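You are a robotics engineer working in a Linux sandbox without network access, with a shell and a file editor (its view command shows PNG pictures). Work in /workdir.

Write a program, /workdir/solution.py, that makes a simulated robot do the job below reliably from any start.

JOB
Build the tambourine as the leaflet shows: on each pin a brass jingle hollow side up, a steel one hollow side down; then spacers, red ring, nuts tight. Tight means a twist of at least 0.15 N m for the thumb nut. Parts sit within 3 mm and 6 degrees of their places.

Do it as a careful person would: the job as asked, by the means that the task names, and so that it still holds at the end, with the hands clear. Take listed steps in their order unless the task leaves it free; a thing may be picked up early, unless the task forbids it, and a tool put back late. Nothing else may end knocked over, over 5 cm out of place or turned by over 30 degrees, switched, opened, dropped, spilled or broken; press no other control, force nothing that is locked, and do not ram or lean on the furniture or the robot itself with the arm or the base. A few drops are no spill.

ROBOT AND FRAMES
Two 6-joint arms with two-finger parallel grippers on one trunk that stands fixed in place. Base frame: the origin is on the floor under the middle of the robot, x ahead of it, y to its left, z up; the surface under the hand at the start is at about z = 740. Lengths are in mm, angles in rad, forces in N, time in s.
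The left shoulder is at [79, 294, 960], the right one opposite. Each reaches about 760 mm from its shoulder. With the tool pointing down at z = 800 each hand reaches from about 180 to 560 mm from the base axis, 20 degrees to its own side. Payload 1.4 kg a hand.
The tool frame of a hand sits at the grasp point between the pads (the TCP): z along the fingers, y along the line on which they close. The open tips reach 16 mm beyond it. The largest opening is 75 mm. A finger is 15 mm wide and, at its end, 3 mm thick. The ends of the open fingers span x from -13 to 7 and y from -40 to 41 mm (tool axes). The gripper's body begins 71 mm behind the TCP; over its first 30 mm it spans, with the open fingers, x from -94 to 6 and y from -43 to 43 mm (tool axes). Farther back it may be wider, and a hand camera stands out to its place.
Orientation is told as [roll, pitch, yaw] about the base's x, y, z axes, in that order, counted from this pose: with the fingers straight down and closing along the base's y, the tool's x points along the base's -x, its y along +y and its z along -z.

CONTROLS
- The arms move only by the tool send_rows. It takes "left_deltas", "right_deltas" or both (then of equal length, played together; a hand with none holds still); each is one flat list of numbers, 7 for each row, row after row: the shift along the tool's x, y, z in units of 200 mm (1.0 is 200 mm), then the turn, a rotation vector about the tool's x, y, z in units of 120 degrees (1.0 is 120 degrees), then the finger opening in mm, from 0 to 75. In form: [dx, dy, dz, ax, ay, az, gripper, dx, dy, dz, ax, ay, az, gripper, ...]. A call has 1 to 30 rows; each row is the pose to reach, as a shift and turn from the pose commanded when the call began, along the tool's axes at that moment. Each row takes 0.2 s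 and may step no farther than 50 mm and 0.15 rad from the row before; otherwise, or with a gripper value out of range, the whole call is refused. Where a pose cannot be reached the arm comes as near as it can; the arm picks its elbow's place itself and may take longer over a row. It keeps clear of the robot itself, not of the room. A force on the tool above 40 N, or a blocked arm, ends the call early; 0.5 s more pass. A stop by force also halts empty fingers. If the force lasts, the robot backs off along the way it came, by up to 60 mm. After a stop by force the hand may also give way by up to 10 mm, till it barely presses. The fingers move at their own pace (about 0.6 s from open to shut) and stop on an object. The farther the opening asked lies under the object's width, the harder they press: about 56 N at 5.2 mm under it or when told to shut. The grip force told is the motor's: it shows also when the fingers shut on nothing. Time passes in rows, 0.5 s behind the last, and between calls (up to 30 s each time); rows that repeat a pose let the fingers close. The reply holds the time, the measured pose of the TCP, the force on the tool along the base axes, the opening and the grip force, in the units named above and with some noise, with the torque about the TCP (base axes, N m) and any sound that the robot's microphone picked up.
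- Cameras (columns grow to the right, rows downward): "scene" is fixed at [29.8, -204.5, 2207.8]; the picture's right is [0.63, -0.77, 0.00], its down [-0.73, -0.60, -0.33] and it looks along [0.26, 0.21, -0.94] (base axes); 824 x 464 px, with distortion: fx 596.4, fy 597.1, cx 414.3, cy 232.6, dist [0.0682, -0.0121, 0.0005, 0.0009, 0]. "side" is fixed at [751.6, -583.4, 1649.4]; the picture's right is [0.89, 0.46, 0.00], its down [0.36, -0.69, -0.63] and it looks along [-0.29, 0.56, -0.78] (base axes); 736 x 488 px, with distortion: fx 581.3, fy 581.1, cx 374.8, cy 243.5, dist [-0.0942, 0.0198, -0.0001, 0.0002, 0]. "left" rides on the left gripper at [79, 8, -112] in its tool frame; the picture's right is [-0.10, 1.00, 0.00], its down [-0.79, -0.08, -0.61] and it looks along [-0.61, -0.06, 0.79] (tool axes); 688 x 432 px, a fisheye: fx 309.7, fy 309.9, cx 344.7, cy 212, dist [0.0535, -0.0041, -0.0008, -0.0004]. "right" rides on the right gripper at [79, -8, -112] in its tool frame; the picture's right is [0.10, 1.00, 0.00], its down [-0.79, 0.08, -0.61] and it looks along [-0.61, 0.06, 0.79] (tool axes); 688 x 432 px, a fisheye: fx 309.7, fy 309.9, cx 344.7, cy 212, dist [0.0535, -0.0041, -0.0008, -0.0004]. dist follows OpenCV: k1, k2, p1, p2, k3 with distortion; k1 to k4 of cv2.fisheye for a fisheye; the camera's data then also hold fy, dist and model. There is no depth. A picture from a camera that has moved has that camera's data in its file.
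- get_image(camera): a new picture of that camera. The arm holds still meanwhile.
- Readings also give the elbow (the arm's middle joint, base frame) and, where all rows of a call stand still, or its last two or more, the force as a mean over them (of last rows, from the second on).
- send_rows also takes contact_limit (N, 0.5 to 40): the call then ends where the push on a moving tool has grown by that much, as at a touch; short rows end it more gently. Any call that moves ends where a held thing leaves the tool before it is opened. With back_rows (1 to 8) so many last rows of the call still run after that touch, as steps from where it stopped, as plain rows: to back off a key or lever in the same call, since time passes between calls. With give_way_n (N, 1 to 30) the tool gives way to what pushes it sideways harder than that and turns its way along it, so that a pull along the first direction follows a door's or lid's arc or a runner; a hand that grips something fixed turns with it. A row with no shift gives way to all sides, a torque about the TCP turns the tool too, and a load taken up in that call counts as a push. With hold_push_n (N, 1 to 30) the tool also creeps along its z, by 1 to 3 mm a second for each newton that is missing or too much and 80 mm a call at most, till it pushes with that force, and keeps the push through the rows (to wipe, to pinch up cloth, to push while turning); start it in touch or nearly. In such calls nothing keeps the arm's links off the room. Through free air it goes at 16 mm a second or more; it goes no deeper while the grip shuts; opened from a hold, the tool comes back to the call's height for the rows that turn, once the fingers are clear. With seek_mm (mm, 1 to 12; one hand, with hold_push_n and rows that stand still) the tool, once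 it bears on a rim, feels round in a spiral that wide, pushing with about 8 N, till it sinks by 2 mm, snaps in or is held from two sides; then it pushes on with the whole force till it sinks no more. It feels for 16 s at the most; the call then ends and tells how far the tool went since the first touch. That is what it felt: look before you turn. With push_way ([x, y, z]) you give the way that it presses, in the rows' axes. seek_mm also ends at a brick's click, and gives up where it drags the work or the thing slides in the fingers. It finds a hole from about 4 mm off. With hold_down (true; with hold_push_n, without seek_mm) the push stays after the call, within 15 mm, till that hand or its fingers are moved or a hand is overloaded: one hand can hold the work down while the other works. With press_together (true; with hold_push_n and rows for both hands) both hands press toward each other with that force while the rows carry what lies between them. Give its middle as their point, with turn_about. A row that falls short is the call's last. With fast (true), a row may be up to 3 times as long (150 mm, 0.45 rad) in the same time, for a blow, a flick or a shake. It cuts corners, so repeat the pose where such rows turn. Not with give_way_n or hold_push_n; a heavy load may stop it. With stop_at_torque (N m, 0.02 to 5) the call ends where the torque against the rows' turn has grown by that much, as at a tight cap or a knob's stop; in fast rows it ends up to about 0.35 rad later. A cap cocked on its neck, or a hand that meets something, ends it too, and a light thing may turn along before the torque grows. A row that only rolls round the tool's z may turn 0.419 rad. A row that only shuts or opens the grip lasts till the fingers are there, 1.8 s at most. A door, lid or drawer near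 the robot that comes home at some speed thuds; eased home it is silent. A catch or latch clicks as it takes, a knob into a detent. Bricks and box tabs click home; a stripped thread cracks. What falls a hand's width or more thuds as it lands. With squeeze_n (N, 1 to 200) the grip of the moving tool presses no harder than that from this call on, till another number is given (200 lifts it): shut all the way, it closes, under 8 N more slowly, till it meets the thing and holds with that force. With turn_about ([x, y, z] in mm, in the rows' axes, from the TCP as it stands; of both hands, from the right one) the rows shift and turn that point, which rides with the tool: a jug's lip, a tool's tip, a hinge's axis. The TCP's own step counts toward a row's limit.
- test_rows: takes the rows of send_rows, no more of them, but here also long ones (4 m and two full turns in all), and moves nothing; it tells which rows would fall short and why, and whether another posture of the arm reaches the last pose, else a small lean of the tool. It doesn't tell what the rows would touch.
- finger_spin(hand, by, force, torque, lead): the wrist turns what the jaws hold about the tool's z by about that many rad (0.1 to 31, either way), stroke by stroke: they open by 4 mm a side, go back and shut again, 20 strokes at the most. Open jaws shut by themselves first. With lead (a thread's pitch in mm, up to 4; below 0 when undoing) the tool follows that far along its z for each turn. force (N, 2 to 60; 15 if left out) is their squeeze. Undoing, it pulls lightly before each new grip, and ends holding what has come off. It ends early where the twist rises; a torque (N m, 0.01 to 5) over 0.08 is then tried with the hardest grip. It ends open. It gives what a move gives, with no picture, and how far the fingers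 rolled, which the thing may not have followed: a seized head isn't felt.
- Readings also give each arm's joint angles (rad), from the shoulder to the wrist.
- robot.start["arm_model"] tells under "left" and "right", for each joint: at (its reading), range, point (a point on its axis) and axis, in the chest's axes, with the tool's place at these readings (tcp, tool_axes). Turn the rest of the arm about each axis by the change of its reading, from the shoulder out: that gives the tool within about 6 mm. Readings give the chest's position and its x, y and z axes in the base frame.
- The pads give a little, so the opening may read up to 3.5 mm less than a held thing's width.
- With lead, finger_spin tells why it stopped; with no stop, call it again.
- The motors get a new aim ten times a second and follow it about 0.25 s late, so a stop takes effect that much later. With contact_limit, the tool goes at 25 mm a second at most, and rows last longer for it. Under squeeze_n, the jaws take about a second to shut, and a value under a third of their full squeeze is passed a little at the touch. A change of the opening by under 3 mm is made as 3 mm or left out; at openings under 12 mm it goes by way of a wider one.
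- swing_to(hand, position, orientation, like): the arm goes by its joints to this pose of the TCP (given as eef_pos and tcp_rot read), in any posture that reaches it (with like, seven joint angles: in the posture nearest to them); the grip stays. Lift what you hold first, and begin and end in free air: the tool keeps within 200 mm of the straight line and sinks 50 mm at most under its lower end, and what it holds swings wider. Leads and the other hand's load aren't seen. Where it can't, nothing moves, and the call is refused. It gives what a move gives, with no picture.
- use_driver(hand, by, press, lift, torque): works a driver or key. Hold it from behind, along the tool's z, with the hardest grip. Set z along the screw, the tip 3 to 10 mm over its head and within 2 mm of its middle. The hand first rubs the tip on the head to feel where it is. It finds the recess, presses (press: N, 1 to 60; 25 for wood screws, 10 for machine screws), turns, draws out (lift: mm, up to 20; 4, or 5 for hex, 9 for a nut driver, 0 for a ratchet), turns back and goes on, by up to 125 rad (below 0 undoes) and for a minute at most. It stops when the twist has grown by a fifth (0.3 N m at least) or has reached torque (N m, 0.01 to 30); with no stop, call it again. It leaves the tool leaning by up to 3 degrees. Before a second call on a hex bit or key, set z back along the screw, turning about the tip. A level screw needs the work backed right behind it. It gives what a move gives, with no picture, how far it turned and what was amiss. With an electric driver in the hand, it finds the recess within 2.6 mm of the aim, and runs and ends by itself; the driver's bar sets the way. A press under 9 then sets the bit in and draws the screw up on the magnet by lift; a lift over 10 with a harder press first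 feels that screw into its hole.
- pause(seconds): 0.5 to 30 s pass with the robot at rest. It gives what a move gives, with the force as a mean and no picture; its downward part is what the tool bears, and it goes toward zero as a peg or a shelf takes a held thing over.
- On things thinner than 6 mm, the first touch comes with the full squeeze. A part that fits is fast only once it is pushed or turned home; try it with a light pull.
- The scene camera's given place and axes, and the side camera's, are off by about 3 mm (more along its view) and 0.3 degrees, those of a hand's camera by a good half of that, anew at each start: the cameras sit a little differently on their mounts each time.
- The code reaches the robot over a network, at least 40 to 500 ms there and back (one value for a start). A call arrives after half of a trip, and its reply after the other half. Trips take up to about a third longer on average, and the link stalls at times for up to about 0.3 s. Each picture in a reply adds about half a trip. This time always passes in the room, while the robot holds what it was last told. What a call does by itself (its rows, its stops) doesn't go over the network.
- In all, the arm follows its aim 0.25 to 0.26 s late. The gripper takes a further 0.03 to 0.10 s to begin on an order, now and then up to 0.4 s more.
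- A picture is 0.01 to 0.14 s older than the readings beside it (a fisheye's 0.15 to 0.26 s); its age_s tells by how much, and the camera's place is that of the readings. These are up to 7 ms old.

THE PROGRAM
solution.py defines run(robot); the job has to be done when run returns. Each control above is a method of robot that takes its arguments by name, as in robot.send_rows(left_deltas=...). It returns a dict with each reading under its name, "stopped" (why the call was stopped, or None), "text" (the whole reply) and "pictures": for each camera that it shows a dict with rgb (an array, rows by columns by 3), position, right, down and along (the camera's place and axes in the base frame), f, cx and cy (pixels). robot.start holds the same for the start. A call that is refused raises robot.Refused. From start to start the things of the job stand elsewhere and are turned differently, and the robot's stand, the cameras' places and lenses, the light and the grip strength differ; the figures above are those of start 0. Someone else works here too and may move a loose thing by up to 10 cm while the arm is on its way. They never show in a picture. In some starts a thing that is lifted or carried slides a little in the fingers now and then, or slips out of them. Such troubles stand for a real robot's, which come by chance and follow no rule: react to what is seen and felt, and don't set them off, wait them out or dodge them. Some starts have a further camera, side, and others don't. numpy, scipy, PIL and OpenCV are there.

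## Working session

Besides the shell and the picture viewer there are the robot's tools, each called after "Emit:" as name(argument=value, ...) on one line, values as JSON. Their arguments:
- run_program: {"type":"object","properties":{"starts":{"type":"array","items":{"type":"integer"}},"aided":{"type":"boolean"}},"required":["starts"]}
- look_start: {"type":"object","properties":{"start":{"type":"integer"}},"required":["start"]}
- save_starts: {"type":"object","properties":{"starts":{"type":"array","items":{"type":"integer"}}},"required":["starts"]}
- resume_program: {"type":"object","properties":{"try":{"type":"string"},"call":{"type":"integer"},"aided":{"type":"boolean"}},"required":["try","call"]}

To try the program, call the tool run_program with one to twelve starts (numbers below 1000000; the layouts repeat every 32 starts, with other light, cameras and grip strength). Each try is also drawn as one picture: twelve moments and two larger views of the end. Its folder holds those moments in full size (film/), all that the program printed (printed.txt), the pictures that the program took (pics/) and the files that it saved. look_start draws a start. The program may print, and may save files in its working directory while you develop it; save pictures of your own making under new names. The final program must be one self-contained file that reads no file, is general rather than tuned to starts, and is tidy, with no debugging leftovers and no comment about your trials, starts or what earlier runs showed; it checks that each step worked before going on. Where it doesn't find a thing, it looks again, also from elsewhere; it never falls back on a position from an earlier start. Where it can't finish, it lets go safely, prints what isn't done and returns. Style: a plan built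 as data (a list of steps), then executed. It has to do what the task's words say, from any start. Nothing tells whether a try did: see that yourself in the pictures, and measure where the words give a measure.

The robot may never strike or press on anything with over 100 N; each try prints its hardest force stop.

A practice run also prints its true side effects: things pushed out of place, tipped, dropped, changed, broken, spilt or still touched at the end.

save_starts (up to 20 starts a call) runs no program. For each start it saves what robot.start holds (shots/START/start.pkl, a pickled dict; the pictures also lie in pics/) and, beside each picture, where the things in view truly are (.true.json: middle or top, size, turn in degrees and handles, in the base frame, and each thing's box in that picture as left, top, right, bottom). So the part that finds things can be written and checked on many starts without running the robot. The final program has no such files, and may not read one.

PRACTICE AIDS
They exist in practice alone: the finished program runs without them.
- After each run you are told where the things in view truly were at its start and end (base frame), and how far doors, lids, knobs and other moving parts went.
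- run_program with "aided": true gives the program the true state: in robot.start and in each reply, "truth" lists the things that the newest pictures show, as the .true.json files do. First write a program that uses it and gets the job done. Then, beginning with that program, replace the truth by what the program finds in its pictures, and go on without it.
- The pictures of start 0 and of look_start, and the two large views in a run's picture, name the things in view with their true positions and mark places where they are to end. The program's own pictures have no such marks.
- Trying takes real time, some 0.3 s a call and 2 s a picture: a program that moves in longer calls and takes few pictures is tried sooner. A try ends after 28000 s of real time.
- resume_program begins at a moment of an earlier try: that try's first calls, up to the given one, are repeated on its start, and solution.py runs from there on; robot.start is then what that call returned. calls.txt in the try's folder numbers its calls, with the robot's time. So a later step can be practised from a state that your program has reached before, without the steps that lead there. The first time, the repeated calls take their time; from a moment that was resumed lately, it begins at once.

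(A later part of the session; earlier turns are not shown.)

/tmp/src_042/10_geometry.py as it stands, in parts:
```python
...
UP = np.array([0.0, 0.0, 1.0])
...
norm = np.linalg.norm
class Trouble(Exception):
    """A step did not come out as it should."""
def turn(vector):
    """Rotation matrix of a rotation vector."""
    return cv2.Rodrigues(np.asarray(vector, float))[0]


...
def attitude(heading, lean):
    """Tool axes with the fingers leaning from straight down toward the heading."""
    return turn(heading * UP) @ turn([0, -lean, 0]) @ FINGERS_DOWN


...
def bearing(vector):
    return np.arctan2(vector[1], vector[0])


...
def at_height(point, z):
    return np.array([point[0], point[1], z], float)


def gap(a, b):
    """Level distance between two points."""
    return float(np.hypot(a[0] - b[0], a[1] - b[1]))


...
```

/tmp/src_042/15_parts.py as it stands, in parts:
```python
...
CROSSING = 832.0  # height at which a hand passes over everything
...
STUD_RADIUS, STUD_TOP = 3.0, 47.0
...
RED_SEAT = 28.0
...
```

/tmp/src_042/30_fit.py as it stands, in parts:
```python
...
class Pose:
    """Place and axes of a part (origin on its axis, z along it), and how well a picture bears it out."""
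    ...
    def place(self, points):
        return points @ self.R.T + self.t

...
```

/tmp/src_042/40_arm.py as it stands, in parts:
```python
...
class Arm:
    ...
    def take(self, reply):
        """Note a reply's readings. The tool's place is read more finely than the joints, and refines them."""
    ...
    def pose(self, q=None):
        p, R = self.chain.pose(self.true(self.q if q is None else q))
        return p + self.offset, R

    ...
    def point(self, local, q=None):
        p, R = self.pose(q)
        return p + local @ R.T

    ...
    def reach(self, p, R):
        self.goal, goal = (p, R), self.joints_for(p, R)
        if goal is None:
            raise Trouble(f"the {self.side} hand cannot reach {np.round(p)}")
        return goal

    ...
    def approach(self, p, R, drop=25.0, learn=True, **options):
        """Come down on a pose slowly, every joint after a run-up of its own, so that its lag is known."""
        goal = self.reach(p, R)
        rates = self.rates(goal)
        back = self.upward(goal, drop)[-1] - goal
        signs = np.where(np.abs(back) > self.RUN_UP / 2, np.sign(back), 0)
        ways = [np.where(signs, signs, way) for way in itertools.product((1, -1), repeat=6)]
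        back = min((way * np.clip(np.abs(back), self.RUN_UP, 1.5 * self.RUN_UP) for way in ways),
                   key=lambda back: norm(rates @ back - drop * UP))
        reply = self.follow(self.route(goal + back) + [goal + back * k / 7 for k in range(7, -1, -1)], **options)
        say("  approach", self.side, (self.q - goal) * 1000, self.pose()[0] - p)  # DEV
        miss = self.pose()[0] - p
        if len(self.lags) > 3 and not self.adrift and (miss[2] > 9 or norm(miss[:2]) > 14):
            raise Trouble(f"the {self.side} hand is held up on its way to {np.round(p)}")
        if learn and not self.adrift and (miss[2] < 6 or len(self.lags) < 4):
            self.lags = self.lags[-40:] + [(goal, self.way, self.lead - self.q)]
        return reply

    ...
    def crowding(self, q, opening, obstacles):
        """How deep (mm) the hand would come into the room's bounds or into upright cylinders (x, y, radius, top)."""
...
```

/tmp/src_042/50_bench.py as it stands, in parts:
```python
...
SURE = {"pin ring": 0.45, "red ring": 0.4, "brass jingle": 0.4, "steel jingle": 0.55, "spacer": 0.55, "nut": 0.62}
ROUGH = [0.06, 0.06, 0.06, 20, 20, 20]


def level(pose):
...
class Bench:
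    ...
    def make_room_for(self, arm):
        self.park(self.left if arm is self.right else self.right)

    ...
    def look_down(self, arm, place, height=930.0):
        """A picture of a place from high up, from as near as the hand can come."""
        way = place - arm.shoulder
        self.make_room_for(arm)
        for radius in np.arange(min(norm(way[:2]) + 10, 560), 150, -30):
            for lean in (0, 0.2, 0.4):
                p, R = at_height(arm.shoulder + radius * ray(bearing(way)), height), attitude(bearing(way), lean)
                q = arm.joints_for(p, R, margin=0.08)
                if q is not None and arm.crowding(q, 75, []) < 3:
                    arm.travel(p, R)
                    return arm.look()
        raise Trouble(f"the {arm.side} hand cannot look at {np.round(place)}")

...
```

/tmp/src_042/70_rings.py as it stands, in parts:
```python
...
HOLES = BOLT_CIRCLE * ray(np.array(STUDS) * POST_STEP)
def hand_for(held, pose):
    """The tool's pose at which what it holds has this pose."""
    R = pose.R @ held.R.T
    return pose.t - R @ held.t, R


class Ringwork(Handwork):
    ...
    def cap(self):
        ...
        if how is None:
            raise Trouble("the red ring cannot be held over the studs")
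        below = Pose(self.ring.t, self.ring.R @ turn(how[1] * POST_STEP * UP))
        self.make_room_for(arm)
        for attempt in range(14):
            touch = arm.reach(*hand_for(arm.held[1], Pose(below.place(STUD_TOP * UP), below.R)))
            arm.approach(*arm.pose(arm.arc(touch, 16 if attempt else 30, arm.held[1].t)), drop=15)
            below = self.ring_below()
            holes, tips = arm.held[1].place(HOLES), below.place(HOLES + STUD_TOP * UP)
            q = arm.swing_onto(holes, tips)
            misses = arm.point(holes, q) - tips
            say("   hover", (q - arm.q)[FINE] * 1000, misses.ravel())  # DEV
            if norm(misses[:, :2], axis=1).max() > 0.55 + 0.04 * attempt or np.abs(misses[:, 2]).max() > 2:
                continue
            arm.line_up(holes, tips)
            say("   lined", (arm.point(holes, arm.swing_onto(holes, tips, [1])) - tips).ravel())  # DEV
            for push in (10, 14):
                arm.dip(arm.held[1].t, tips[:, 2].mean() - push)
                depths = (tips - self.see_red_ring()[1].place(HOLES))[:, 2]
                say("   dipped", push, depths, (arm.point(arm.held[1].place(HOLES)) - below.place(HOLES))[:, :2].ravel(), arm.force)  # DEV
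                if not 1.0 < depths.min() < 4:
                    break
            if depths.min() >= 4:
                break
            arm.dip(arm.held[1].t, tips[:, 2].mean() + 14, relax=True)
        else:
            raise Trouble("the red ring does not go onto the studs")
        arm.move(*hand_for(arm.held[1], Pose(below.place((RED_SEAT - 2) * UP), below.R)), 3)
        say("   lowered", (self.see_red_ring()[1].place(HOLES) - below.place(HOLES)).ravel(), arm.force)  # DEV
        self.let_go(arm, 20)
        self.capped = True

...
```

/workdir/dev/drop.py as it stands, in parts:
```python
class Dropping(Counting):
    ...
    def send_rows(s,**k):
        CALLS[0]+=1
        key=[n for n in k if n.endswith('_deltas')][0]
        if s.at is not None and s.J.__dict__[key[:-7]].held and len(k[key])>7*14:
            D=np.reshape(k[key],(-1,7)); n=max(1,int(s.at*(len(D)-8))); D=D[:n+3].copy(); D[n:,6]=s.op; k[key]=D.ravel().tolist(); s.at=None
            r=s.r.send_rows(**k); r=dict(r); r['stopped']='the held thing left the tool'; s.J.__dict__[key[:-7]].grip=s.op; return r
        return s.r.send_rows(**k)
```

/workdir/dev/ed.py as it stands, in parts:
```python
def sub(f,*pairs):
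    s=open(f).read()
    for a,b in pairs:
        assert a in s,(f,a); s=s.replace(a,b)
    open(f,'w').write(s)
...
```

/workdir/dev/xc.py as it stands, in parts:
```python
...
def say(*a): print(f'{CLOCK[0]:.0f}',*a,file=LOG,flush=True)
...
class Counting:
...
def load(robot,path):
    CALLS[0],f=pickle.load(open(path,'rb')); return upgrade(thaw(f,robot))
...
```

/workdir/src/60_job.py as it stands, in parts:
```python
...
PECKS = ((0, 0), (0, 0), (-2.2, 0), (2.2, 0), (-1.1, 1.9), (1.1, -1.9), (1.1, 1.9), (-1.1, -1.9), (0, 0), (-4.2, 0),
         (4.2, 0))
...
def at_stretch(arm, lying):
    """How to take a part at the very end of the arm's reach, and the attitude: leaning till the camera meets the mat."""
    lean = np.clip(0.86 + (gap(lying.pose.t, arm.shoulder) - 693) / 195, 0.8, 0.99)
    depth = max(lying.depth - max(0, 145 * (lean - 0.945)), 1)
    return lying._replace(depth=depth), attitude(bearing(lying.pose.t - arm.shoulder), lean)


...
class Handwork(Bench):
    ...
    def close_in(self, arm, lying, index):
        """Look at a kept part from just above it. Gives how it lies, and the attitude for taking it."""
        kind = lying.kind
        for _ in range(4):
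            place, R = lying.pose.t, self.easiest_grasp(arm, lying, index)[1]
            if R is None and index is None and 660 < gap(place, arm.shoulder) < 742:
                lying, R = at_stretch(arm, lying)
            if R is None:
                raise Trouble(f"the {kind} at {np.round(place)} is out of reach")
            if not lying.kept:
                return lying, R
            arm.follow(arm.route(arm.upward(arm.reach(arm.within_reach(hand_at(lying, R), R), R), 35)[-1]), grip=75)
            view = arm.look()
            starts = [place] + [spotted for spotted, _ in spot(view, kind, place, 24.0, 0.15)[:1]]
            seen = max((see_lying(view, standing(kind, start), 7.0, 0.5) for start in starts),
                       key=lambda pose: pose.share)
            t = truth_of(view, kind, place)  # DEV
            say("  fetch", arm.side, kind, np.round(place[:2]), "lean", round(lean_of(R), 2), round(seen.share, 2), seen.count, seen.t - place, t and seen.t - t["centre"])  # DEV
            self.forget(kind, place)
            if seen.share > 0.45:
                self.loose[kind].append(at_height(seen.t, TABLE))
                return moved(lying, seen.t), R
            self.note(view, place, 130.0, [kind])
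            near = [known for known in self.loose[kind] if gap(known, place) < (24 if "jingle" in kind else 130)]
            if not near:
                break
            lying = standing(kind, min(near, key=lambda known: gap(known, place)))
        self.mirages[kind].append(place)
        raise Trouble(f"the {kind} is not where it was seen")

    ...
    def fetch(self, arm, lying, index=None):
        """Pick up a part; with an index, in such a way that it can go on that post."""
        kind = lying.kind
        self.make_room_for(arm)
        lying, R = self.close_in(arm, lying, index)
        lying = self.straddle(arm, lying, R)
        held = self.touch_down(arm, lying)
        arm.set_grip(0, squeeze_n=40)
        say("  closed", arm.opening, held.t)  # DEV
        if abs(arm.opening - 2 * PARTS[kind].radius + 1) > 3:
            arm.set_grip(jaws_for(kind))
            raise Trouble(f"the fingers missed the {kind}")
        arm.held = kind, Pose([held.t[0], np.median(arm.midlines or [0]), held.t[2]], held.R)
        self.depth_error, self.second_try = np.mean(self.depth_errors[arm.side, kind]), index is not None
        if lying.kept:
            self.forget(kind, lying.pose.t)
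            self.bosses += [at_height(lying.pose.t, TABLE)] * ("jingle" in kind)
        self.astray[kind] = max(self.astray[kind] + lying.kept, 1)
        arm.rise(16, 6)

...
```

```bash
cd /workdir; cat src/90_plan.py; cat build.sh; cat dev/xc.py dev/xr.py dev/y6.py dev/ed.py
```

```text
# ----------------------------------------------------------------------------------------- the plan

class Job(Nutwork):
    """All the steps of the job, and the way back to a known state after one has gone wrong."""

    def stand_back(self):
        """Free the hands from what they do not carry, and lift them."""
        for arm in self.arms:
            if arm.held and arm.opening < 4:
                arm.held = None
            if arm.pose()[0][2] < CROSSING - 25:
                if not arm.held and arm.grip < 1:
                    self.let_go(arm, 20)
                else:
                    arm.rise(30, 8)

    def empty_hands(self):
        """Put what the hands hold back on the mat."""
        for arm in self.arms:
            if arm.held and arm.held[0] in PARTS:
                self.put_down(arm, [self.ring.t])
            elif arm.held:
                self.lay_ring(self.lifted_from)

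    def recover(self):
        """Take stock after a step has gone wrong. A hand that still holds its part first tries again with it."""
        for arm in self.arms:
            if arm.goal and gap(arm.goal[0], arm.pose()[0]) < 40 and arm.goal[0][2] < CROSSING:
                arm.shunned.append(arm.goal)
        self.lost_at = min((arm.pose()[0] for arm in self.arms), key=lambda place: place[2])
        self.stand_back()
        go_on, self.second_try = self.second_try and not self.ring_lost, False
        if go_on and any(arm.held for arm in self.arms):
            return
        self.empty_hands()
        self.overview()
        if self.ring and self.ring_lost:
            seen = self.loose["red ring" if self.capped else "pin ring"]
            place = min(seen, key=lambda place: gap(place, self.ring.t), default=self.ring.t)
            self.ring, self.ring_lost = self.locate(self.left, "pin ring", place), False

    def release_all(self):
        """Lower what a hand still holds till something bears it, and let it go."""
        for arm in self.arms:
            if arm.held:
                with contextlib.suppress(Trouble):
                    arm.dip(PAD, TABLE + 25, step=3)
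                self.let_go(arm, 20)

    def give_up(self):
        """Leave things safe: nothing held, and the hands out of the way."""
        for action in (self.stand_back, self.empty_hands, self.release_all, self.stand_back, self.finish):
            with contextlib.suppress(Trouble, self.robot.Refused):
                action()

    def finish(self):
        for arm in self.arms:
            self.park(arm)


Step = namedtuple("Step", "what action arguments")
ATTEMPTS = 8
PLAN = [
    Step("find the pin ring", Job.learn_ring, ()),
    Step("move the pin ring within reach of both hands", Job.bring_ring_home, ()),
    *(Step(f"calibrate the {side} arm on the pin ring", Job.learn_arm, (side,)) for side in ("left", "right")),
    *(Step(f"put a {kind} on pin {index}", Job.slip_on, (kind, index))
      for kind in ("brass jingle", "steel jingle") for index in PINS),
    *(Step(f"put a spacer on stud {index}", Job.slip_on, ("spacer", index)) for index in STUDS),
    Step("put the red ring on", Job.cap, ()),
    Step("seat the red ring on the spacers", Job.seat_cap, ()),
    *(Step(f"screw a nut tight on stud {index}", Job.fasten, (index,)) for index in STUDS),
    *(Step(f"try the nut on stud {index} again", Job.fasten, (index,)) for index in STUDS),
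    Step("draw the hands back", Job.finish, ()),
]


def perform(job, step):
    """Carry out a step, taking stock and trying again where it goes wrong; tells whether it worked."""
    for attempt in range(ATTEMPTS):
        say("STEP", step.what, attempt, "call", CALLS[0])  # DEV
        try:
            if attempt:
                job.recover()
            step.action(job, *step.arguments)
            return True
        except (Trouble, job.robot.Refused) as trouble:
            print(f"{step.what}: {trouble}")
            say("TROUBLE", trouble)  # DEV
    return False


def run(robot):
    job = Job(robot)
    for number, step in enumerate(PLAN):
        if not perform(job, step):
            job.give_up()
            print("not done:", "; ".join(step.what for step in PLAN[number:]))
            return
    print("the tambourine is built")
#!/bin/sh
cd /workdir; cat src/*.py "$@" > solution.py; python -m py_compile solution.py

import pickle,traceback,copy,os
LOG=open('log.txt','w'); CLOCK=[0]; CALLS=[0]; CAP=[2700]; RECORDS=[]
def say(*a): print(f'{CLOCK[0]:.0f}',*a,file=LOG,flush=True)
np.set_printoptions(precision=1,suppress=True,linewidth=200)
def plain(x): return dict(t=x.t,R=x.R) if isinstance(x,Pose) else x
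def record(**k):
    RECORDS.append({a:plain(b) for a,b in k.items()}); pickle.dump(RECORDS,open('records.pkl','wb'))
def truth_of(v,name,near):
    c=[t for t in (v.truth or []) if t['name']==name]
    return min(c,key=lambda t:gap(t['centre'],near)) if c else None
class Counting:
    def __init__(s,r): s.r=r; s.start=r.start; s.Refused=r.Refused
    def __getattr__(s,n):
        f=getattr(s.r,n)
        def g(*a,**k):
            CALLS[0]+=1
            if CLOCK[0]>CAP[0]: say('CAPPED'); raise TimeoutError()
            return f(*a,**k)
        return g
def freeze(x):
    if isinstance(x,Counting): return ('ROBOT',)
    if isinstance(x,(Pose,View,Chain,Arm,Bench)):
        d=dict(x.__dict__)
        if isinstance(x,View):
            d.pop('colours',None); d.pop('slopes',None) 
            if d['image'].ndim==3:
                d['image']=cv2.imencode('.jpg',d['image'].astype(np.uint8))[1].tobytes(); d['free']=cv2.imencode('.png',d['free'].astype(np.uint8))[1].tobytes(); d['matness']=cv2.imencode('.jpg',np.clip(d['matness']*30+170,0,255).astype(np.uint8))[1].tobytes()
        return ('OBJ',type(x).__name__,freeze(d))
    if isinstance(x,Counter): return ('CNT',dict(x))
    if isinstance(x,Lying): return ('LYI',[freeze(v) for v in x])
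    if isinstance(x,dict): return {k:freeze(v) for k,v in x.items() if k!='arms'}
    if isinstance(x,list): return [freeze(v) for v in x]
    if isinstance(x,Sighting): return ('SIG',[freeze(v) for v in x])
    if isinstance(x,tuple): return ('TUP',[freeze(v) for v in x])
    return x
def thaw(x,robot):
    if isinstance(x,tuple):
        if x[0]=='ROBOT': return robot
        if x[0]=='SIG': return Sighting(*(thaw(v,robot) for v in x[1]))
        if x[0]=='CNT': return Counter(x[1])
        if x[0]=='LYI': return Lying(*(thaw(v,robot) for v in x[1]))
        if x[0]=='TUP': return tuple(thaw(v,robot) for v in x[1])
        o=object.__new__(globals()[x[1]]); o.__dict__.update(thaw(x[2],robot))
        if x[1]=='View':
            if isinstance(o.image,bytes):
                o.image,o.free,o.matness=(cv2.imdecode(np.frombuffer(b,np.uint8),-1) for b in(o.image,o.free,o.matness)); o.matness=(o.matness-170.)/30
            for k in('image','free','matness'): setattr(o,k,getattr(o,k).astype(np.float32))
        return o
    if isinstance(x,dict): return {k:thaw(v,robot) for k,v in x.items()}
    if isinstance(x,list): return [thaw(v,robot) for v in x]
    return x
def save(J,name):
    pickle.dump((CALLS[0],freeze(J)),open(f'state_{name}.pkl','wb')); say('SAVED',name,'call',CALLS[0])
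def load(robot,path):
    CALLS[0],f=pickle.load(open(path,'rb')); return upgrade(thaw(f,robot))
def attempt(f,*a,n=3):
    for k in range(n):
        say('STEP',f.__name__,a,k,'call',CALLS[0])
        try: return f(*a) or True
        except Trouble as e: say('TROUBLE',e)
def upgrade(J):
    for k,v in dict(ring_lost=False,tight=set(),mirages={k:[] for k in LOOKS},astray=Counter(),lost_at=MIDDLE,bosses=[],second_try=False,lifted_from=None).items(): J.__dict__.setdefault(k,v)
    J.arms=(J.left,J.right)
    if ('left','nut') not in getattr(J,'depth_errors',{}): J.depth_errors={(a.side,k):[0.0] for a in J.arms for k in PARTS}
    for a in J.arms:
        for k,v in dict(wall=NEAREST_WALL,midlines=[],rises=[],shunned=[],goal=None).items(): a.__dict__.setdefault(k,v)
    return J
def run(robot):
    robot=Counting(robot); first=0
    s=open('/workdir/dev/from.txt').read().split()
    if s:
        J=load(robot,f'/workdir/runs/{s[0]}/state_{s[1]}.pkl'); first=int(s[2]) if len(s)>2 else int(s[1])
    else: J=Job(robot)
    last=int(s[3]) if len(s)>3 else 99
    for n,step in enumerate(PLAN):
        if n<first or n>last: continue
        if n==4: save(J,'home')
        if n>0: save(J,n)
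        if not perform(J,step):
            J.give_up(); say('GAVE UP',n); return
    say('DONE')
def run(robot):
    robot=Counting(robot); J=Job(robot); CAP[0]=600
    for step in PLAN[:3]:
        if not perform(J,step): return
    save(J,'home'); J.overview()
    kind,place=max(((k,p) for k in('nut','spacer') for p in J.loose[k]),key=lambda o:min(gap(o[1],a.shoulder) for a in J.arms)); say('FAR',kind,place,gap(place,J.left.shoulder))
    try:
        J.fetch(J.left,standing(kind,place)); l=J.put_down(J.left,[J.ring.t]); say(l); say(J.inspect(kind,J.lost_at))
    except Trouble as e: say('TROUBLE',e)
    J.give_up(); say('DONE')
def sub(f,*pairs):
    s=open(f).read()
    for a,b in pairs:
        assert a in s,(f,a); s=s.replace(a,b)
    open(f,'w').write(s)
def cut(f,a,b,new=''):
    s=open(f).read(); i=s.index(a); j=s.index(b,i) if b else len(s); open(f,'w').write(s[:i]+new+s[j:])
```

```bash
cd /workdir; ls runs | tail -15; for d in runs/042*; do echo "== $d"; awk '/STEP put the red ring on/{f=1} /STEP seat the red/{f=0} f' $d/log.txt | grep -E "dipped|lowered|TROUBLE" | cut -c1-170; done
```

```text
041_start26
041_start58
041_start6
042_start38
042_start44
042_start45
042_start50
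042_start52
042_start54
042_start56
042_start57
042_start59
042_start62
042_start63
042_start90
== runs/042_start38
938    dipped 10 [1.8 2.5 2.1] [ 0.1  1.  -0.4  0.9 -0.   0.5] [-1.8  1.1  4. ]
939    dipped 14 [1.5 3.  2.5] [ 0.1  1.  -0.6  0.9 -0.1  0.3] [-2.5  0.9  5.8]
950    dipped 10 [ 7.8 10.4 10.7] [-2.8  1.5 -3.   1.5 -2.9  1.4] [0.4 0.8 0.9]
953    lowered [-2.   1.3 38.4 -2.1  1.3 36.6 -2.1  1.3 36.2] [-0.2 -0.1  4.7]
== runs/042_start44
996    dipped 10 [9.6 7.4 9.5] [-2.1  1.5 -2.1  1.2 -1.8  1.2] [-1.3 -0.5 -0.3]
999    lowered [-0.  -0.2 28.   0.  -0.2 28.1 -0.1 -0.2 28. ] [-1.6  0.9  1.7]
== runs/042_start45
1000 TROUBLE the left hand is held up on its way to [595. 574. 830.]
1013 TROUBLE the left hand is held up on its way to [569. 560. 880.]
1026 TROUBLE the left hand is held up on its way to [569. 560. 880.]
1040 TROUBLE the left hand is held up on its way to [569. 560. 880.]
1053 TROUBLE the left hand is held up on its way to [569. 560. 880.]
1066 TROUBLE the left hand is held up on its way to [569. 560. 880.]
1086 TROUBLE the left hand is held up on its way to [515. 563. 825.]
1098 TROUBLE the left hand is held up on its way to [569. 560. 880.]
== runs/042_start50
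884    dipped 10 [1.7 2.3 2.5] [-1.6  0.8 -1.4  0.8 -1.6  1. ] [-2.6  2.7  3.1]
886    dipped 14 [1.2 2.5 2.8] [-1.7  0.6 -1.5  0.7 -1.7  0.8] [-0.2  1.4  6.3]
903    dipped 10 [6.2 7.8 8. ] [-0.6  0.4 -0.4  0.4 -0.5  0.5] [-0.6  1.8  2.1]
906    lowered [ 0.  -1.  39.   0.  -1.  39.   0.  -1.  38.8] [ 1.3 -3.2  6.7]
== runs/042_start52
1208    dipped 10 [9.3 6.4 7.6] [-1.5  1.4 -1.6  1.1 -1.2  1.2] [-0.7  0.8 -0.5]
1211    lowered [ 0.2 -0.4 27.9  0.4  0.1 27.4 -0.1 -0.  27.5] [-1.7  1.7  1.6]
== runs/042_start54
== runs/042_start56
1403    dipped 10 [9.7 7.3 9. ] [-1.3  1.  -1.2  1.1 -1.3  1.1] [-0.4  0.4 -0.7]
1407    lowered [ 0.3 -0.  27.8  0.3  0.2 28.2  0.1  0.2 27.7] [-0.9  1.8  0.7]
== runs/042_start57
1030    dipped 10 [9.7 7.7 9.2] [-2.2  0.4 -2.2  0.4 -2.3  0.4] [-1.5 -0.3  0.5]
1033    lowered [-0.1 -1.1 28.1 -0.  -0.8 28.2 -0.3 -0.8 28.2] [-1.4  0.5  0.7]
== runs/042_start59
1133    dipped 10 [7.7 6.3 7.9] [-1.6  0.7 -1.6  0.7 -1.7  0.7] [-0.4 -0.4 -0.6]
1137    lowered [ 0.4 -0.1 28.1  0.3 -0.5 27.9  0.7 -0.4 28.5] [-0.8 -0.5  1. ]
== runs/042_start62
1098    dipped 10 [1.3 1.8 1.7] [-0.7  1.7 -1.1  1.6 -0.8  1.3] [-1.6  1.3  3. ]
1101    dipped 14 [2.1 6.4 1.8] [-0.5  2.8 -1.4  2.7 -0.8  2. ] [-1.7  0.7  4.3]
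1125    dipped 10 [ 0.6  0.8 -0.1] [ 1.1 -0.8  1.5 -0.7  1.2 -0.4] [-2.   2.1  3.9]
1147    dipped 10 [1.2 1.  1.1] [ 0.3 -0.2  0.3 -0.2  0.3 -0.1] [-1.4  1.3  3.8]
1162    dipped 10 [0.4 1.2 0.7] [0.2 0.9 0.5 0.9 0.3 1.1] [-1.4  0.5  3.3]
1176    dipped 10 [1.3 3.5 1.9] [-1.4  1.9 -1.7  1.8 -1.5  1.5] [-1.3  0.8  1.4]
1179    dipped 14 [1.7 5.5 3.9] [-1.3  1.9 -1.6  1.9 -1.4  1.6] [-0.7  0.   3.3]
1199    dipped 10 [0.4 0.2 0.3] [-0.1 -0.9  0.4 -0.8  0.  -0.4] [-1.   2.   3.4]
1221    dipped 10 [0.6 1.3 0.4] [0.6 0.8 0.7 0.9 0.6 1. ] [-2.4  2.   3.6]
1236    dipped 10 [1.2 3.  1.3] [-1.2  1.6 -1.5  1.6 -1.3  1.3] [-1.4  1.   2.9]
1238    dipped 14 [1.3 4.4 3.2] [-1.7  1.5 -2.1  1.4 -1.8  1.2] [ 0.8 -0.8  3.2]
1241 TROUBLE the red ring does not go onto the studs
1251    dipped 10 [1.1 2.  1. ] [-0.3  1.  -0.7  0.9 -0.4  0.5] [-2.8  2.2  2.3]
1254    dipped 14 [1.  3.  0.9] [-0.4  1.1 -0.7  1.1 -0.4  0.8] [-1.1  0.4  4.1]
1267    dipped 10 [0.  0.4 0.3] [-0.1  0.1 -0.2  0.1 -0.1 -0.1] [-0.8  0.8  5.3]
1284    dipped 10 [1.  0.7 0.8] [ 0.6 -0.5  1.2 -0.4  0.8  0.1] [-1.4  0.8  6.1]
1299    dipped 10 [6.4 8.9 7.9] [-1.9  1.3 -1.2  1.4 -1.7  1.9] [-0.4  1.2 -0.8]
1303    lowered [-2.5 -0.1 33.7 -1.6  0.2 37.8 -2.3  0.6 29.3] [-0.1  0.6  2.6]
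== runs/042_start63
977    dipped 10 [8.6 6.5 8.2] [-1.9  0.7 -1.8  1.  -2.2  1. ] [ 0.1  0.1 -0.2]
980    lowered [-0.2 -0.7 27.3 -0.1 -0.4 26.9 -0.4 -0.5 27.1] [-0.8 -0.5  0.9]
== runs/042_start90
950    dipped 10 [7.6 5.4 6.6] [-1.3  0.2 -1.2  0.6 -1.6  0.5] [-0.3  0.5 -0.3]
953    lowered [ 0.5  0.2 28.3  0.5  0.3 27.4  0.4  0.3 28.2] [ 0.6 -0.1  5.4]
```

```bash
cd /workdir; for d in runs/042_start62 runs/042_start38 runs/042_start50; do echo "== $d"; awk '/STEP put the red ring on/{f=1} /STEP screw/{f=0} f' $d/log.txt | grep -E "dipped|lowered|TROUBLE|hover|lined|capped|pressed|lift" | cut -c1-150; done
```

```text
== runs/042_start62
1058   lift red ring 0.96 306 [ 0.4 -2.6 -2.7] lean 0.0
1083    hover [86.2 20.7 40.7] [ 0.5 -1.2 -6.6  1.4 -1.  -9.8  0.7 -0.4 -3.1]
1088    hover [32.6 17.   3.8] [-0.   0.2 -0.4 -0.3  0.1 -0.4 -0.1 -0.   2.9]
1093    hover [ 37.9 -10.   -2.4] [ 0.  -0.1 -1.1  0.1 -0.   0.6  0.1  0.  -0.9]
1096    lined [-0.   0.2  0.  -0.2  0.2  2.  -0.1  0.   0.2]
1098    dipped 10 [1.3 1.8 1.7] [-0.7  1.7 -1.1  1.6 -0.8  1.3] [-1.6  1.3  3. ]
1101    dipped 14 [2.1 6.4 1.8] [-0.5  2.8 -1.4  2.7 -0.8  2. ] [-1.7  0.7  4.3]
1108    hover [47.  -1.6  6.7] [ 0.2 -0.6 -2.2  0.7 -0.5 -3.2  0.3 -0.1 -2.9]
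1113    hover [47.1  4.  -0.6] [ 0.1 -0.3 -1.   0.3 -0.2 -1.6  0.1 -0.  -1.1]
1123    lined [ 0.1 -0.3 -1.4  0.6 -0.2 -2.3  0.3  0.1 -1.1]
1125    dipped 10 [ 0.6  0.8 -0.1] [ 1.1 -0.8  1.5 -0.7  1.2 -0.4] [-2.   2.1  3.9]
1132    hover [45.2 -5.7 -0.1] [ 0.1 -0.3 -1.6  0.4 -0.2 -0.8  0.2 -0.  -2. ]
1137    hover [44.7  1.5  3.5] [ 0.1 -0.3 -1.7  0.4 -0.3 -1.8  0.2 -0.  -1.5]
1145    lined [ 0.1 -0.4 -1.9  0.  -0.4 -1.9  0.1 -0.5 -1.7]
1147    dipped 10 [1.2 1.  1.1] [ 0.3 -0.2  0.3 -0.2  0.3 -0.1] [-1.4  1.3  3.8]
1154    hover [42.5 -0.1 -3.3] [-0.1  0.2  1.3 -0.2  0.2  1.  -0.1  0.   0.7]
1160    lined [-0.3 -0.3 -0.  -0.1 -0.3  0.4 -0.2 -0.2 -1.2]
1162    dipped 10 [0.4 1.2 0.7] [0.2 0.9 0.5 0.9 0.3 1.1] [-1.4  0.5  3.3]
1169    hover [33.6  6.5  3.5] [-0.   0.1  0.  -0.1  0.  -0.2 -0.  -0.   0.9]
1174    lined [ 0.4  0.4 -0.3 -0.3  0.2 -0.4  0.2 -0.3  0.6]
1176    dipped 10 [1.3 3.5 1.9] [-1.4  1.9 -1.7  1.8 -1.5  1.5] [-1.3  0.8  1.4]
1179    dipped 14 [1.7 5.5 3.9] [-1.3  1.9 -1.6  1.9 -1.4  1.6] [-0.7  0.   3.3]
1186    hover [48.4 -2.4  2. ] [ 0.1 -0.4 -1.6  0.5 -0.3 -1.9  0.2 -0.  -2.1]
1191    hover [44.5 -3.2  3.1] [ 0.1 -0.2 -0.6  0.2 -0.1 -0.8  0.1 -0.  -0.8]
1196    lined [-0.1 -0.5 -1.3  0.6 -0.3 -1.3  0.1  0.2 -1.4]
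1199    dipped 10 [0.4 0.2 0.3] [-0.1 -0.9  0.4 -0.8  0.  -0.4] [-1.   2.   3.4]
1206    hover [49.9  1.2  1.4] [ 0.2 -0.6 -2.5  0.7 -0.5 -2.9  0.3 -0.1 -3.1]
1211    hover [42.2 -1.4  0.9] [-0.1  0.2  1.  -0.3  0.2  1.4 -0.1  0.   0.8]
1218    lined [ 0.1 -0.  -0.5  0.2  0.  -0.2  0.1  0.1 -0.6]
1221    dipped 10 [0.6 1.3 0.4] [0.6 0.8 0.7 0.9 0.6 1. ] [-2.4  2.   3.6]
1228    hover [38.2  8.6  0.8] [-0.   0.1 -0.2 -0.1  0.  -0.2 -0.  -0.   1.1]
1233    lined [ 0.2  0.2 -0.3  0.1  0.2 -0.2  0.2  0.2  0.8]
1236    dipped 10 [1.2 3.  1.3] [-1.2  1.6 -1.5  1.6 -1.3  1.3] [-1.4  1.   2.9]
1238    dipped 14 [1.3 4.4 3.2] [-1.7  1.5 -2.1  1.4 -1.8  1.2] [ 0.8 -0.8  3.2]
1241 TROUBLE the red ring does not go onto the studs
1245    hover [77.8 -3.7  1.1] [-0.   0.  -0.3  0.   0.   0.2 -0.   0.  -0. ]
1248    lined [-0.1 -0.1 -0.4 -0.3 -0.2  0.2 -0.1 -0.3 -0.3]
1251    dipped 10 [1.1 2.  1. ] [-0.3  1.  -0.7  0.9 -0.4  0.5] [-2.8  2.2  2.3]
1254    dipped 14 [1.  3.  0.9] [-0.4  1.1 -0.7  1.1 -0.4  0.8] [-1.1  0.4  4.1]
1261    hover [46.  -3.6  0.5] [ 0.1 -0.2 -1.   0.3 -0.2 -1.3  0.1 -0.  -1. ]
1264    lined [ 0.3  0.  -1.   0.4  0.  -1.4  0.3  0.1 -0.8]
1267    dipped 10 [0.  0.4 0.3] [-0.1  0.1 -0.2  0.1 -0.1 -0.1] [-0.8  0.8  5.3]
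1274    hover [30.9 -6.3 -1.6] [-0.2  0.6  2.2 -0.7  0.4  3.1 -0.3  0.1  2.4]
1279    hover [49.1  0.9 -1.2] [ 0.1 -0.3 -1.5  0.4 -0.3 -1.7  0.2 -0.  -1.6]
1282    lined [-0.  -0.5 -1.5  0.5 -0.4 -1.7  0.1  0.  -1.8]
1284    dipped 10 [1.  0.7 0.8] [ 0.6 -0.5  1.2 -0.4  0.8  0.1] [-1.4  0.8  6.1]
1292    hover [43.3  1.8  4.3] [ 0.  -0.1 -0.5  0.1 -0.1 -0.8  0.1 -0.  -0.1]
1297    lined [-0.1 -0.3 -0.5  0.4 -0.1 -0.9  0.   0.3 -0.2]
1299    dipped 10 [6.4 8.9 7.9] [-1.9  1.3 -1.2  1.4 -1.7  1.9] [-0.4  1.2 -0.8]
1303    lowered [-2.5 -0.1 33.7 -1.6  0.2 37.8 -2.3  0.6 29.3] [-0.1  0.6  2.6]
1316    capped 0.93 353 4 [-3.   1.5  0.2] [-0.   0.   0.6] None
== runs/042_start38
903   lift red ring 0.94 296 [-0.2 -0.8  0.3] lean 0.0
925    hover [106.5  26.5   3.6] [ 0.3 -1.  -5.2  1.4 -0.7 -6.2  0.6  0.1 -5.8]
929    hover [36.9 16.6  4.2] [-0.1  0.3  0.2 -0.5  0.2  0.9 -0.2 -0.1  3.4]
933    hover [47.5 -2.5 -6.3] [ 0.1 -0.3 -1.7  0.4 -0.2 -1.2  0.2  0.  -1.5]
936    lined [ 0.4 -0.  -1.8  0.5  0.  -1.2  0.4  0.1 -1.9]
938    dipped 10 [1.8 2.5 2.1] [ 0.1  1.  -0.4  0.9 -0.   0.5] [-1.8  1.1  4. ]
939    dipped 14 [1.5 3.  2.5] [ 0.1  1.  -0.6  0.9 -0.1  0.3] [-2.5  0.9  5.8]
945    hover [53.2  3.3  7.3] [ 0.  -0.1 -0.4  0.1 -0.1 -0.9  0.1 -0.  -0.4]
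948    lined [ 0.3  0.1 -0.9  0.4  0.1 -1.2  0.3  0.1 -1.3]
950    dipped 10 [ 7.8 10.4 10.7] [-2.8  1.5 -3.   1.5 -2.9  1.4] [0.4 0.8 0.9]
953    lowered [-2.   1.3 38.4 -2.1  1.3 36.6 -2.1  1.3 36.2] [-0.2 -0.1  4.7]
964    capped 0.96 331 4 [-4.3  1.   1.3] [-0.1  0.1  0. ] None
== runs/042_start50
831   lift red ring 0.95 314 [-3.5 -0.3 -1.6] lean 0.0
861    hover [87.9 31.3  6.4] [ 0.3 -0.9 -5.3  1.1 -0.8 -5.5  0.5 -0.1 -3.9]
865    hover [48.7  8.3  2.7] [ 0.1 -0.5 -2.3  0.6 -0.4 -2.9  0.3 -0.1 -1.8]
869    hover [48.   4.6  8.7] [ 0.1 -0.3 -1.7  0.4 -0.3 -2.   0.2 -0.  -0.9]
873    hover [52.3 -4.2 -0.5] [ 0.2 -0.6 -2.5  0.7 -0.4 -2.6  0.3 -0.  -3.2]
877    hover [43.2  1.   5.2] [-0.   0.1 -0.  -0.1  0.1  0.6 -0.1  0.   0.8]
882    lined [-0.5 -0.4 -0.2 -0.6 -0.4  0.4 -0.6 -0.4  0.6]
884    dipped 10 [1.7 2.3 2.5] [-1.6  0.8 -1.4  0.8 -1.6  1. ] [-2.6  2.7  3.1]
886    dipped 14 [1.2 2.5 2.8] [-1.7  0.6 -1.5  0.7 -1.7  0.8] [-0.2  1.4  6.3]
892    hover [ 53.7 -11.2  -2.8] [ 0.1 -0.5 -2.1  0.7 -0.4 -1.9  0.3 -0.  -3.9]
896    hover [48.  -3.7 -1.1] [ 0.  -0.2 -0.4  0.2 -0.1 -0.5  0.1  0.  -1.3]
901    lined [ 0.1 -0.2 -0.9  0.2 -0.2 -1.3  0.1 -0.1 -1.6]
903    dipped 10 [6.2 7.8 8. ] [-0.6  0.4 -0.4  0.4 -0.5  0.5] [-0.6  1.8  2.1]
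906    lowered [ 0.  -1.  39.   0.  -1.  39.   0.  -1.  38.8] [ 1.3 -3.2  6.7]
917    capped 0.92 343 5 [-1.3  0.3 -0.4] [-0.3  0.1  0.1] None
```

```bash
cd /workdir; grep -n -B8 -A14 "ADRIFT left None" runs/042_start57/log.txt | cut -c1-260 | head -90; for d in runs/042*; do echo $d $(grep -c "ADRIFT left None" $d/log.txt) $(grep -c "ADRIFT right None" $d/log.txt); done
```

```text
610-1420    stroke 28 6 0.0 [1.6 0.4 4.7] [-11.   4.   4.] False
611-1430   approach left [-3.3 -0.8  8.4 -6.4 -3.2 -1.8] [-1.2  1.3 -1.3]
612-1430     ring 0.95 217 2 [-0.4 -0.3 -0.8] [-0.1 -0.2 -0.2]
613-1430    nut 0.97 89 [-0.5  0.2 50.8] [ 0.8 -1.6 12.3] [335.9  35.5 739.2] yaw 13.5
614-1440    stroke 28 6 0.0 [ 0.5 -0.5  4.7] [-8. -6.  1.] False
615-1450   approach left [ 0.8 -2.9  2.  -3.8 -0.5  1.2] [ 0.3 -0.6  0.4]
616-1450     ring 0.95 221 2 [ 0.4  0.5 -0.6] [-0.2 -0.2  0.2]
617-1450    nut 0.99 91 [-0.5  0.3 50.2] [-0.8  0.7 13.8] [336.2  36.  739.4] yaw 13.7
618:1462 ADRIFT left None ": 55.1\nright_grip_force: 0.0\nright_joint angles: [-0.66, -0.169, 0.0, 2.04, 1.248, 1.567, -0.152]\nright_elbow: [41.1, -285.0, 1220.1]\nleft joints allow a turn about the tool's z of: [0.0, -3.84]\nchest position: [-0.0, 0.0, 960.2
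619-1462    stroke 28 10 0.0 [0.7 0.  9. ] [  0. -16.   5.] False
620:1465 ADRIFT left None "_opening: 55.1\nright_grip_force: 0.0\nright_joint angles: [-0.66, -0.169, 0.0, 2.04, 1.248, 1.567, -0.152]\nright_elbow: [41.1, -285.0, 1220.1]\nleft joints allow a turn about the tool's z of: [0.0, -3.84]\nchest position: [0.1, 0.0
621-1477   approach left [ 1.4  7.  -4.3 -2.3  0.1 -5.6] [ 0.5 -0.9 -1. ]
622-1477     ring 0.97 227 2 [-0.2  0.4 -0.5] [-0.2 -0.2 -0. ]
623-1477    nut 0.98 90 [-0.5  0.3 49.8] [-0.7  1.2 12.3] [336.1  36.4 739.5] yaw 13.7
624:1487 ADRIFT left None "g: 55.1\nright_grip_force: 0.0\nright_joint angles: [-0.66, -0.169, 0.0, 2.04, 1.248, 1.567, -0.15]\nright_elbow: [41.1, -285.0, 1220.1]\nleft joints allow a turn about the tool's z of: [0.0, -3.84]\nchest position: [-0.0, 0.0, 960.2
625-1487    stroke 28 10 0.0 [ 1.2 -1.2  8.5] [21.  5.  7.] False
626-1499   approach left [ -4.1 -15.9 -13.4  17.3  -7.5 -17.5] [ 2.4 -1.8  7.1]
627-1499     ring 0.04 11 1 [-4.2  9.2  1.1] [-0.  -0.   3.3]
628-1499 TROUBLE the tambourine is not where it was
629-1499 STEP screw a nut tight on stud 3 1 call 682
630-1503 overview {'red ring': [[324.0, 69.0]], 'nut': [[529.0, 284.0]]}
631-1511   approach left [ 2.8  2.5 -0.8  0.9 -2.7 -2.7] [-0.8 -0.7 -0.5]
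632-1511   sight pin ring 0.94 329 5.1 [326.2  75.4 739.5] [-0.1  0.2] 38.3
633-1518   approach left [-0.   3.1 -0.5 -2.1 -1.5 -8.7] [-0.3 -0.1 -0.6]
634-1518     ring 0.95 296 4 [-1.1 -2.5 -0.8] [-0.2 -0.2 -0.4]
635-1518    nut 0.97 89 [-0.2  0.1 48.8] [ 1.8 -0.2 18.1] [325.1  72.9 739.2] yaw 37.9
636-1522   approach left [ 0.9  6.  -0.5 -1.9 -1.6 -5. ] [-0.7 -0.1 -1.3]
637-1522     ring 0.93 293 4 [-0.  -0.4 -0.7] [-0.3 -0.3  0. ]
638-1522    nut 0.96 88 [-0.3  0.2 48.9] [-0.2 -0.7 11.7] [325.1  72.5 739.3] yaw 37.9
runs/042_start38 0 0
runs/042_start44 0 0
runs/042_start45 0 0
runs/042_start50 0 0
runs/042_start52 0 0
runs/042_start54 0 0
runs/042_start56 0 0
runs/042_start57 3 0
runs/042_start59 0 0
runs/042_start62 0 0
runs/042_start63 0 0
runs/042_start90 0 0
```

```bash
cd /workdir; awk '/STEP screw a nut tight on stud 6/{f=1} /STEP try the nut on stud 0/{f=0} f' runs/042_start62/log.txt | grep -E "twist|stroke|  nut" | cut -c1-120 | tail -60
```

```text
2002    stroke 26 6 0.0 [ 2.9 -2.1  6.6] [-8.  7.  4.] False
2013    nut 0.99 91 [ 0.6 -0.4 54.1] [-0.4 -1.4 12.2] [337.7  41.6 739.1] yaw 10.6
2026    stroke 28 6 0.0 [ 0.9 -1.7  5.2] [-37. -23.   3.] False
2038    nut 0.99 91 [ 0.6 -0.3 53.3] [ 0.7 -0.5 15.2] [336.5  41.4 739.5] yaw 11.2
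2051    stroke 28 6 0.0 [ 1.3 -1.3  5.8] [-28. -10.   4.] False
2063    nut 1.0 92 [ 0.6 -0.4 52.9] [-0.6 -0.7 14. ] [337.   41.6 739.4] yaw 11.1
2077    stroke 28 6 0.0 [ 1.4 -0.5  6.4] [-8. -1.  8.] False
2088    nut 0.99 91 [ 0.7 -0.4 52.6] [ 0.3  0.1 12.9] [336.4  41.  739.5] yaw 10.9
2102    stroke 28 6 0.0 [0.9 0.4 5.5] [-38. -23.   1.] False
2114    nut 1.0 92 [ 0.5 -0.3 51.7] [-0.1 -0.5 14.5] [336.9  41.5 739.4] yaw 11.3
2128    stroke 28 6 0.0 [1.1 0.1 6.3] [-39. -24.   6.] False
2139    nut 0.96 88 [ 0.6 -0.4 51.2] [ 1.   0.3 13. ] [336.6  41.2 739.5] yaw 11.1
2151    stroke 28 6 0.0 [ 1.3 -0.3  5.8] [-32.  -6.   5.] False
2162    nut 0.88 81 [ 0.6 -0.4 50.7] [ 0.9 -1.4 13. ] [335.8  41.2 739.4] yaw 12.1
2176    stroke 28 6 0.0 [-0.6 -0.5  5.6] [-43. -42.   7.] False
2187    nut 0.86 79 [ 0.6 -0.4 50.1] [ 1.   1.2 13.1] [334.7  40.3 739.4] yaw 11.9
2203    stroke 28 6 0.0 [ 1.1 -0.7  5. ] [-32. -21.   6.] False
2214    nut 0.88 81 [ 0.7 -0.5 49.6] [-0.8 -1.9 12.6] [335.   40.2 739.2] yaw 12.1
2220    stroke 28 10 0.0 [ 1.  -0.8  2.5] [-41. -32.  -3.] True
2224    twist 0.04 35 [-1.9  1.5 16.1] [-0.2  0.1 -1.6]
2227    twist 0.02 36 [-1.9  2.4 15.2] [-0.5 -0.  -1.5]
2230    twist 0.02 40 [-1.5  2.1 13.4] [-0.7 -0.3 -1.5]
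2232    twist 0.08 43 [-1.6  1.8 14.3] [-0.3 -0.4 -1.5]
2235    twist 0.02 44 [-0.4  0.7 14.2] [-0.3 -0.4 -1.5]
2238    twist 0.05 42 [ 0.   0.8 14.8] [-0.6 -0.5 -1.4]
2241    twist 0.07 45 [-0.5  1.2 15. ] [-0.6 -0.7 -1.4]
2244    twist 0.08 41 [-1.1  2.2 14.6] [-0.4 -0.7 -1.5]
2247    twist 0.04 43 [-1.4  3.2 15.3] [-0.5 -0.8 -1.4]
2249    twist 0.05 45 [-1.6  1.4 15.3] [-0.5 -0.9 -1.2]
2252    twist 0.08 42 [-0.9  1.  15.7] [-0.5 -1.  -1.2]
2255    twist 0.04 46 [-1.1  1.9 15.8] [-0.6 -1.1 -1.2]
2258    twist 0.06 45 [-0.5  2.2 15.5] [-0.6 -1.2 -1.2]
2260    twist 0.04 40 [ 1.1 -0.5 11.6] [-0.5 -1.3 -0.5]
2263    twist 0.08 40 [ 0.7  1.2 12.2] [-0.7 -1.3 -0.8]
2266    twist 0.09 41 [ 0.4  1.  13.3] [-1.1 -1.4 -0.8]
2269    twist 0.06 44 [ 2.5 -2.5 12.9] [-0.8 -1.4 -0.4]
2272    twist 0.03 42 [ 1.9 -1.4 11.7] [-1.  -1.3 -0.6]
2274    twist 0.07 46 [ 1.3 -1.  12.5] [-1.1 -1.6 -0.6]
2277    twist 0.04 41 [ 2.  -2.1 13.5] [-1.2 -1.6 -0.6]
2280    twist 0.06 41 [ 0.2 -1.3 12.3] [-1.4 -1.6 -0.6]
2283    twist 0.04 45 [ 1.2 -1.2 13.5] [-1.5 -1.4 -0.7]
2286    twist 0.06 41 [ 1.  -2.  12.3] [-1.5 -1.5 -0.7]
2289    twist 0.05 45 [ 2.2 -1.8 13.3] [-1.5 -1.5 -0.7]
2292    twist 0.03 47 [ 1.5 -1.4 12.8] [-1.7 -1.8 -0.8]
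2294    twist 0.02 44 [ 1.  -2.6 13.7] [-1.8 -1.8 -0.9]
2297    twist 0.05 42 [ 1.2 -2.4 12.3] [-1.4 -1.4 -0.8]
2300    twist 0.01 43 [ 1.5 -2.6 12.4] [-1.4 -1.4 -0.9]
2303    twist 0.08 42 [ 0.8 -2.5 13.5] [-0.5 -0.8 -1. ]
2306    twist 0.08 47 [ 1.6 -2.1 13. ] [-1.6 -1.6 -1. ]
2309    twist 0.02 40 [ 1.9 -1.7 13. ] [-0.2 -0.4 -1.1]
2311    twist 0.06 45 [-0.1 -1.7 12.5] [-0.7 -0.4 -1.3]
2314    twist 0.03 47 [ 0.6 -2.4 12.3] [-0.9 -0.6 -1.4]
2317    twist 0.03 52 [ 0.4 -2.6 13.3] [ 0.2  0.6 -1.7]
2329    nut 0.96 88 [ 0.6 -0.5 48.9] [ 0.2 -0.6 12.8] [333.8  40.2 739.6] yaw 12.8
2341    stroke 28 10 0.0 [0.1 1.7 1.3] [ -8.  -6. -19.] True
2344    twist 0.18 54 [ 1.2  0.6 11.9] [-1.7 -0.8 -0.8]
2346    twist 0.24 53 [ 0.9 -2.3 13.4] [-1.6 -0.8 -0.9]
2349    twist 0.32 66 [ 1.2 -0.6 13.7] [-1.8 -0.8 -0.8]
2352    twist 0.28 66 [ 0.7 -1.5 13. ] [-1.9 -0.8 -1.1]
2355    twist 0.40 80 [ 0.9 -1.3 12.7] [-2.1 -0.8 -1.2]
```

```bash
cd /workdir; ls runs/042_start57 | head -50 | tr '\n' ' '; grep -n "out of reach" runs/042_start57/calls.txt | cut -c1-400 | head; awk '$0 ~ /^6(6[0-9]|7[0-9]|8[0-2])/' runs/042_start57/calls.txt | cut -c1-200; python - <<'E'
import pickle
s=pickle.load(open('shots/25/start.pkl','rb'))
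print(s['arm_model']['left']['range'])
E
```

```text
calls.txt film film.png log.txt pics printed.txt records.pkl solution.py state_1.pkl state_10.pkl state_11.pkl state_12.pkl state_13.pkl state_14.pkl state_15.pkl state_16.pkl state_17.pkl state_18.pkl state_19.pkl state_2.pkl state_20.pkl state_21.pkl state_22.pkl state_23.pkl state_24.pkl state_25.pkl state_26.pkl state_27.pkl state_3.pkl state_4.pkl state_5.pkl state_6.pkl state_7.pkl state_8.pkl state_9.pkl state_home.pkl 660 1450.2 s send_rows
661 1450.4 s get_image
662 1452.3 s send_rows
663 1453.4 s send_rows
664 1461.7 s send_rows
665 1463.0 s send_rows
666 1464.4 s send_rows
667 1465.3 s send_rows
668 1466.3 s send_rows
669 1467.2 s swing_to
670 1472.9 s send_rows
671 1476.8 s send_rows
672 1476.9 s get_image
673 1478.9 s send_rows
674 1480.0 s send_rows
675 1486.8 s send_rows
676 1488.1 s send_rows
677 1489.5 s send_rows
678 1492.8 s send_rows
679 1493.8 s send_rows
680 1494.6 s swing_to
681 1498.7 s send_rows
682 1498.8 s get_image
[[-2.58309, 3.01942], [-1.53589, 2.05949], [0.0, 0.0], [0.03491, 3.05433], [-1.53589, 1.53589], [0.03491, 3.10669], [-2.05949, 2.05949]]
```

```bash
cd /workdir; cat > /tmp/e1.py <<'E'
import sys; sys.path.insert(0,'dev')
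from ed import *
sub('src/50_bench.py',
("""                if q is not None and arm.crowding(q, 75, []) < 3:
                    options.append((arm.would_see""","""                if q is not None and q[2] > BENT_ELBOW and arm.crowding(q, 75, []) < 3:
                    options.append((arm.would_see"""),
("""ROUGH = [0.06, 0.06, 0.06, 20, 20, 20]
""","""ROUGH = [0.06, 0.06, 0.06, 20, 20, 20]
BENT_ELBOW = 0.75  # with the elbow straighter than this, the arm does not come to rest where it is sent
"""))
sub('src/40_arm.py',
("""        miss = self.pose()[0] - p
        if len(self.lags) > 3 and not self.adrift and (miss[2] > 9 or norm(miss[:2]) > 14):
            raise Trouble(f"the {self.side} hand is held up on its way to {np.round(p)}")
        if learn and not self.adrift and (miss[2] < 6 or len(self.lags) < 4):
""","""        miss, practised = self.pose()[0] - p, len(self.lags) > 3
        if practised and not self.adrift and p[2] < CROSSING - 20 and (miss[2] > 9 or norm(miss[:2]) > 14):
            raise Trouble(f"the {self.side} hand is held up on its way to {np.round(p)}")
        if learn and not self.adrift and (not practised or (miss[2] < 6 and np.abs(self.q - goal).max() < 0.06)):
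"""))
sub('src/60_job.py',
("""    \"\"\"How to take a part at the very end of the arm's reach, and the attitude: leaning till the camera meets the mat.\"\"\"
    lean = np.clip(0.86 + (gap(lying.pose.t, arm.shoulder) - 693) / 195, 0.8, 0.99)
    depth = max(lying.depth - max(0, 145 * (lean - 0.945)), 1)
    return lying._replace(depth=depth), attitude(bearing(lying.pose.t - arm.shoulder), lean)
""","""    \"\"\"How to take a part at the very end of the arm's reach, and the attitude for it.

    The hand leans till its camera meets the mat. For the last millimetres it also rolls the camera aside.
    \"\"\"
    distance, heading = gap(lying.pose.t, arm.shoulder), bearing(lying.pose.t - arm.shoulder)
    if distance > (708 if lying.kind == "nut" else 716):
        return lying._replace(depth=1), attitude(heading, 1.03) @ turn(0.65 * np.sign(arm.mount[0][1]) * UP)
    lean = np.clip(0.86 + (distance - 693) / 195, 0.8, 0.99)
    return lying._replace(depth=max(lying.depth - max(0, 145 * (lean - 0.945)), 1)), attitude(heading, lean)
"""),
("660 < gap(place, arm.shoulder) < 742:","660 < gap(place, arm.shoulder) < 745:"),
("""            if R is None:
                raise Trouble(f"the {kind} at {np.round(place)} is out of reach")
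""","""            if R is None:
                self.mirages[kind].append(place)
                raise Trouble(f"the {kind} at {np.round(place)} is out of reach")
"""))
sub('src/70_rings.py',
("""        self.make_room_for(arm)
        for attempt in range(14):
            touch = arm.reach(*hand_for(arm.held[1], Pose(below.place(STUD_TOP * UP), below.R)))
""","""        offset, pecks = np.zeros(3), itertools.cycle(PECKS[2:9])
        self.make_room_for(arm)
        for attempt in range(16):
            touch = arm.reach(*hand_for(arm.held[1], Pose(below.place(STUD_TOP * UP) + offset, below.R)))
"""),
("below.place(HOLES + STUD_TOP * UP)\n","below.place(HOLES + STUD_TOP * UP) + offset\n"),
("""            if depths.min() >= 4:
                break
            arm.dip""","""            if depths.min() >= 4:
                break
            if depths.max() > 2.8:  # the holes' edges have drawn the ring toward the studs
                offset = at_height(offset + (arm.point(arm.held[1].place(HOLES)) - tips).mean(0), 0)
            else:
                offset = turn(bearing(below.t - arm.shoulder) * UP) @ at_height(next(pecks), 0) * 0.75
            arm.dip"""),
("Pose(below.place((RED_SEAT - 2) * UP), below.R)), 3)","Pose(below.place((RED_SEAT - 2) * UP) + offset, below.R)), 3)"))
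E
python /tmp/e1.py; cat > dev/y7.py <<'E'
def run(robot):
    robot=Counting(robot); J=load(robot,'/workdir/runs/042_start57/state_22.pkl'); CAP[0]=1e9
    arm=J.left; arm.take(robot.start); arm.aim=arm.q.copy(); arm.adrift=False
    say(robot.start['text'])
    r=arm.take(robot.pause(seconds=0.5)); say(arm.q*1000,arm.force)
    for k in range(3):
        r=arm.take(robot.send_rows(left_deltas=[0,0,0,0,0,0,0]*3)); say(r['text'][:900]); say(arm.q*1000,arm.force)
E
./build.sh dev/xc.py dev/y7.py
```

```text
(no output)
```

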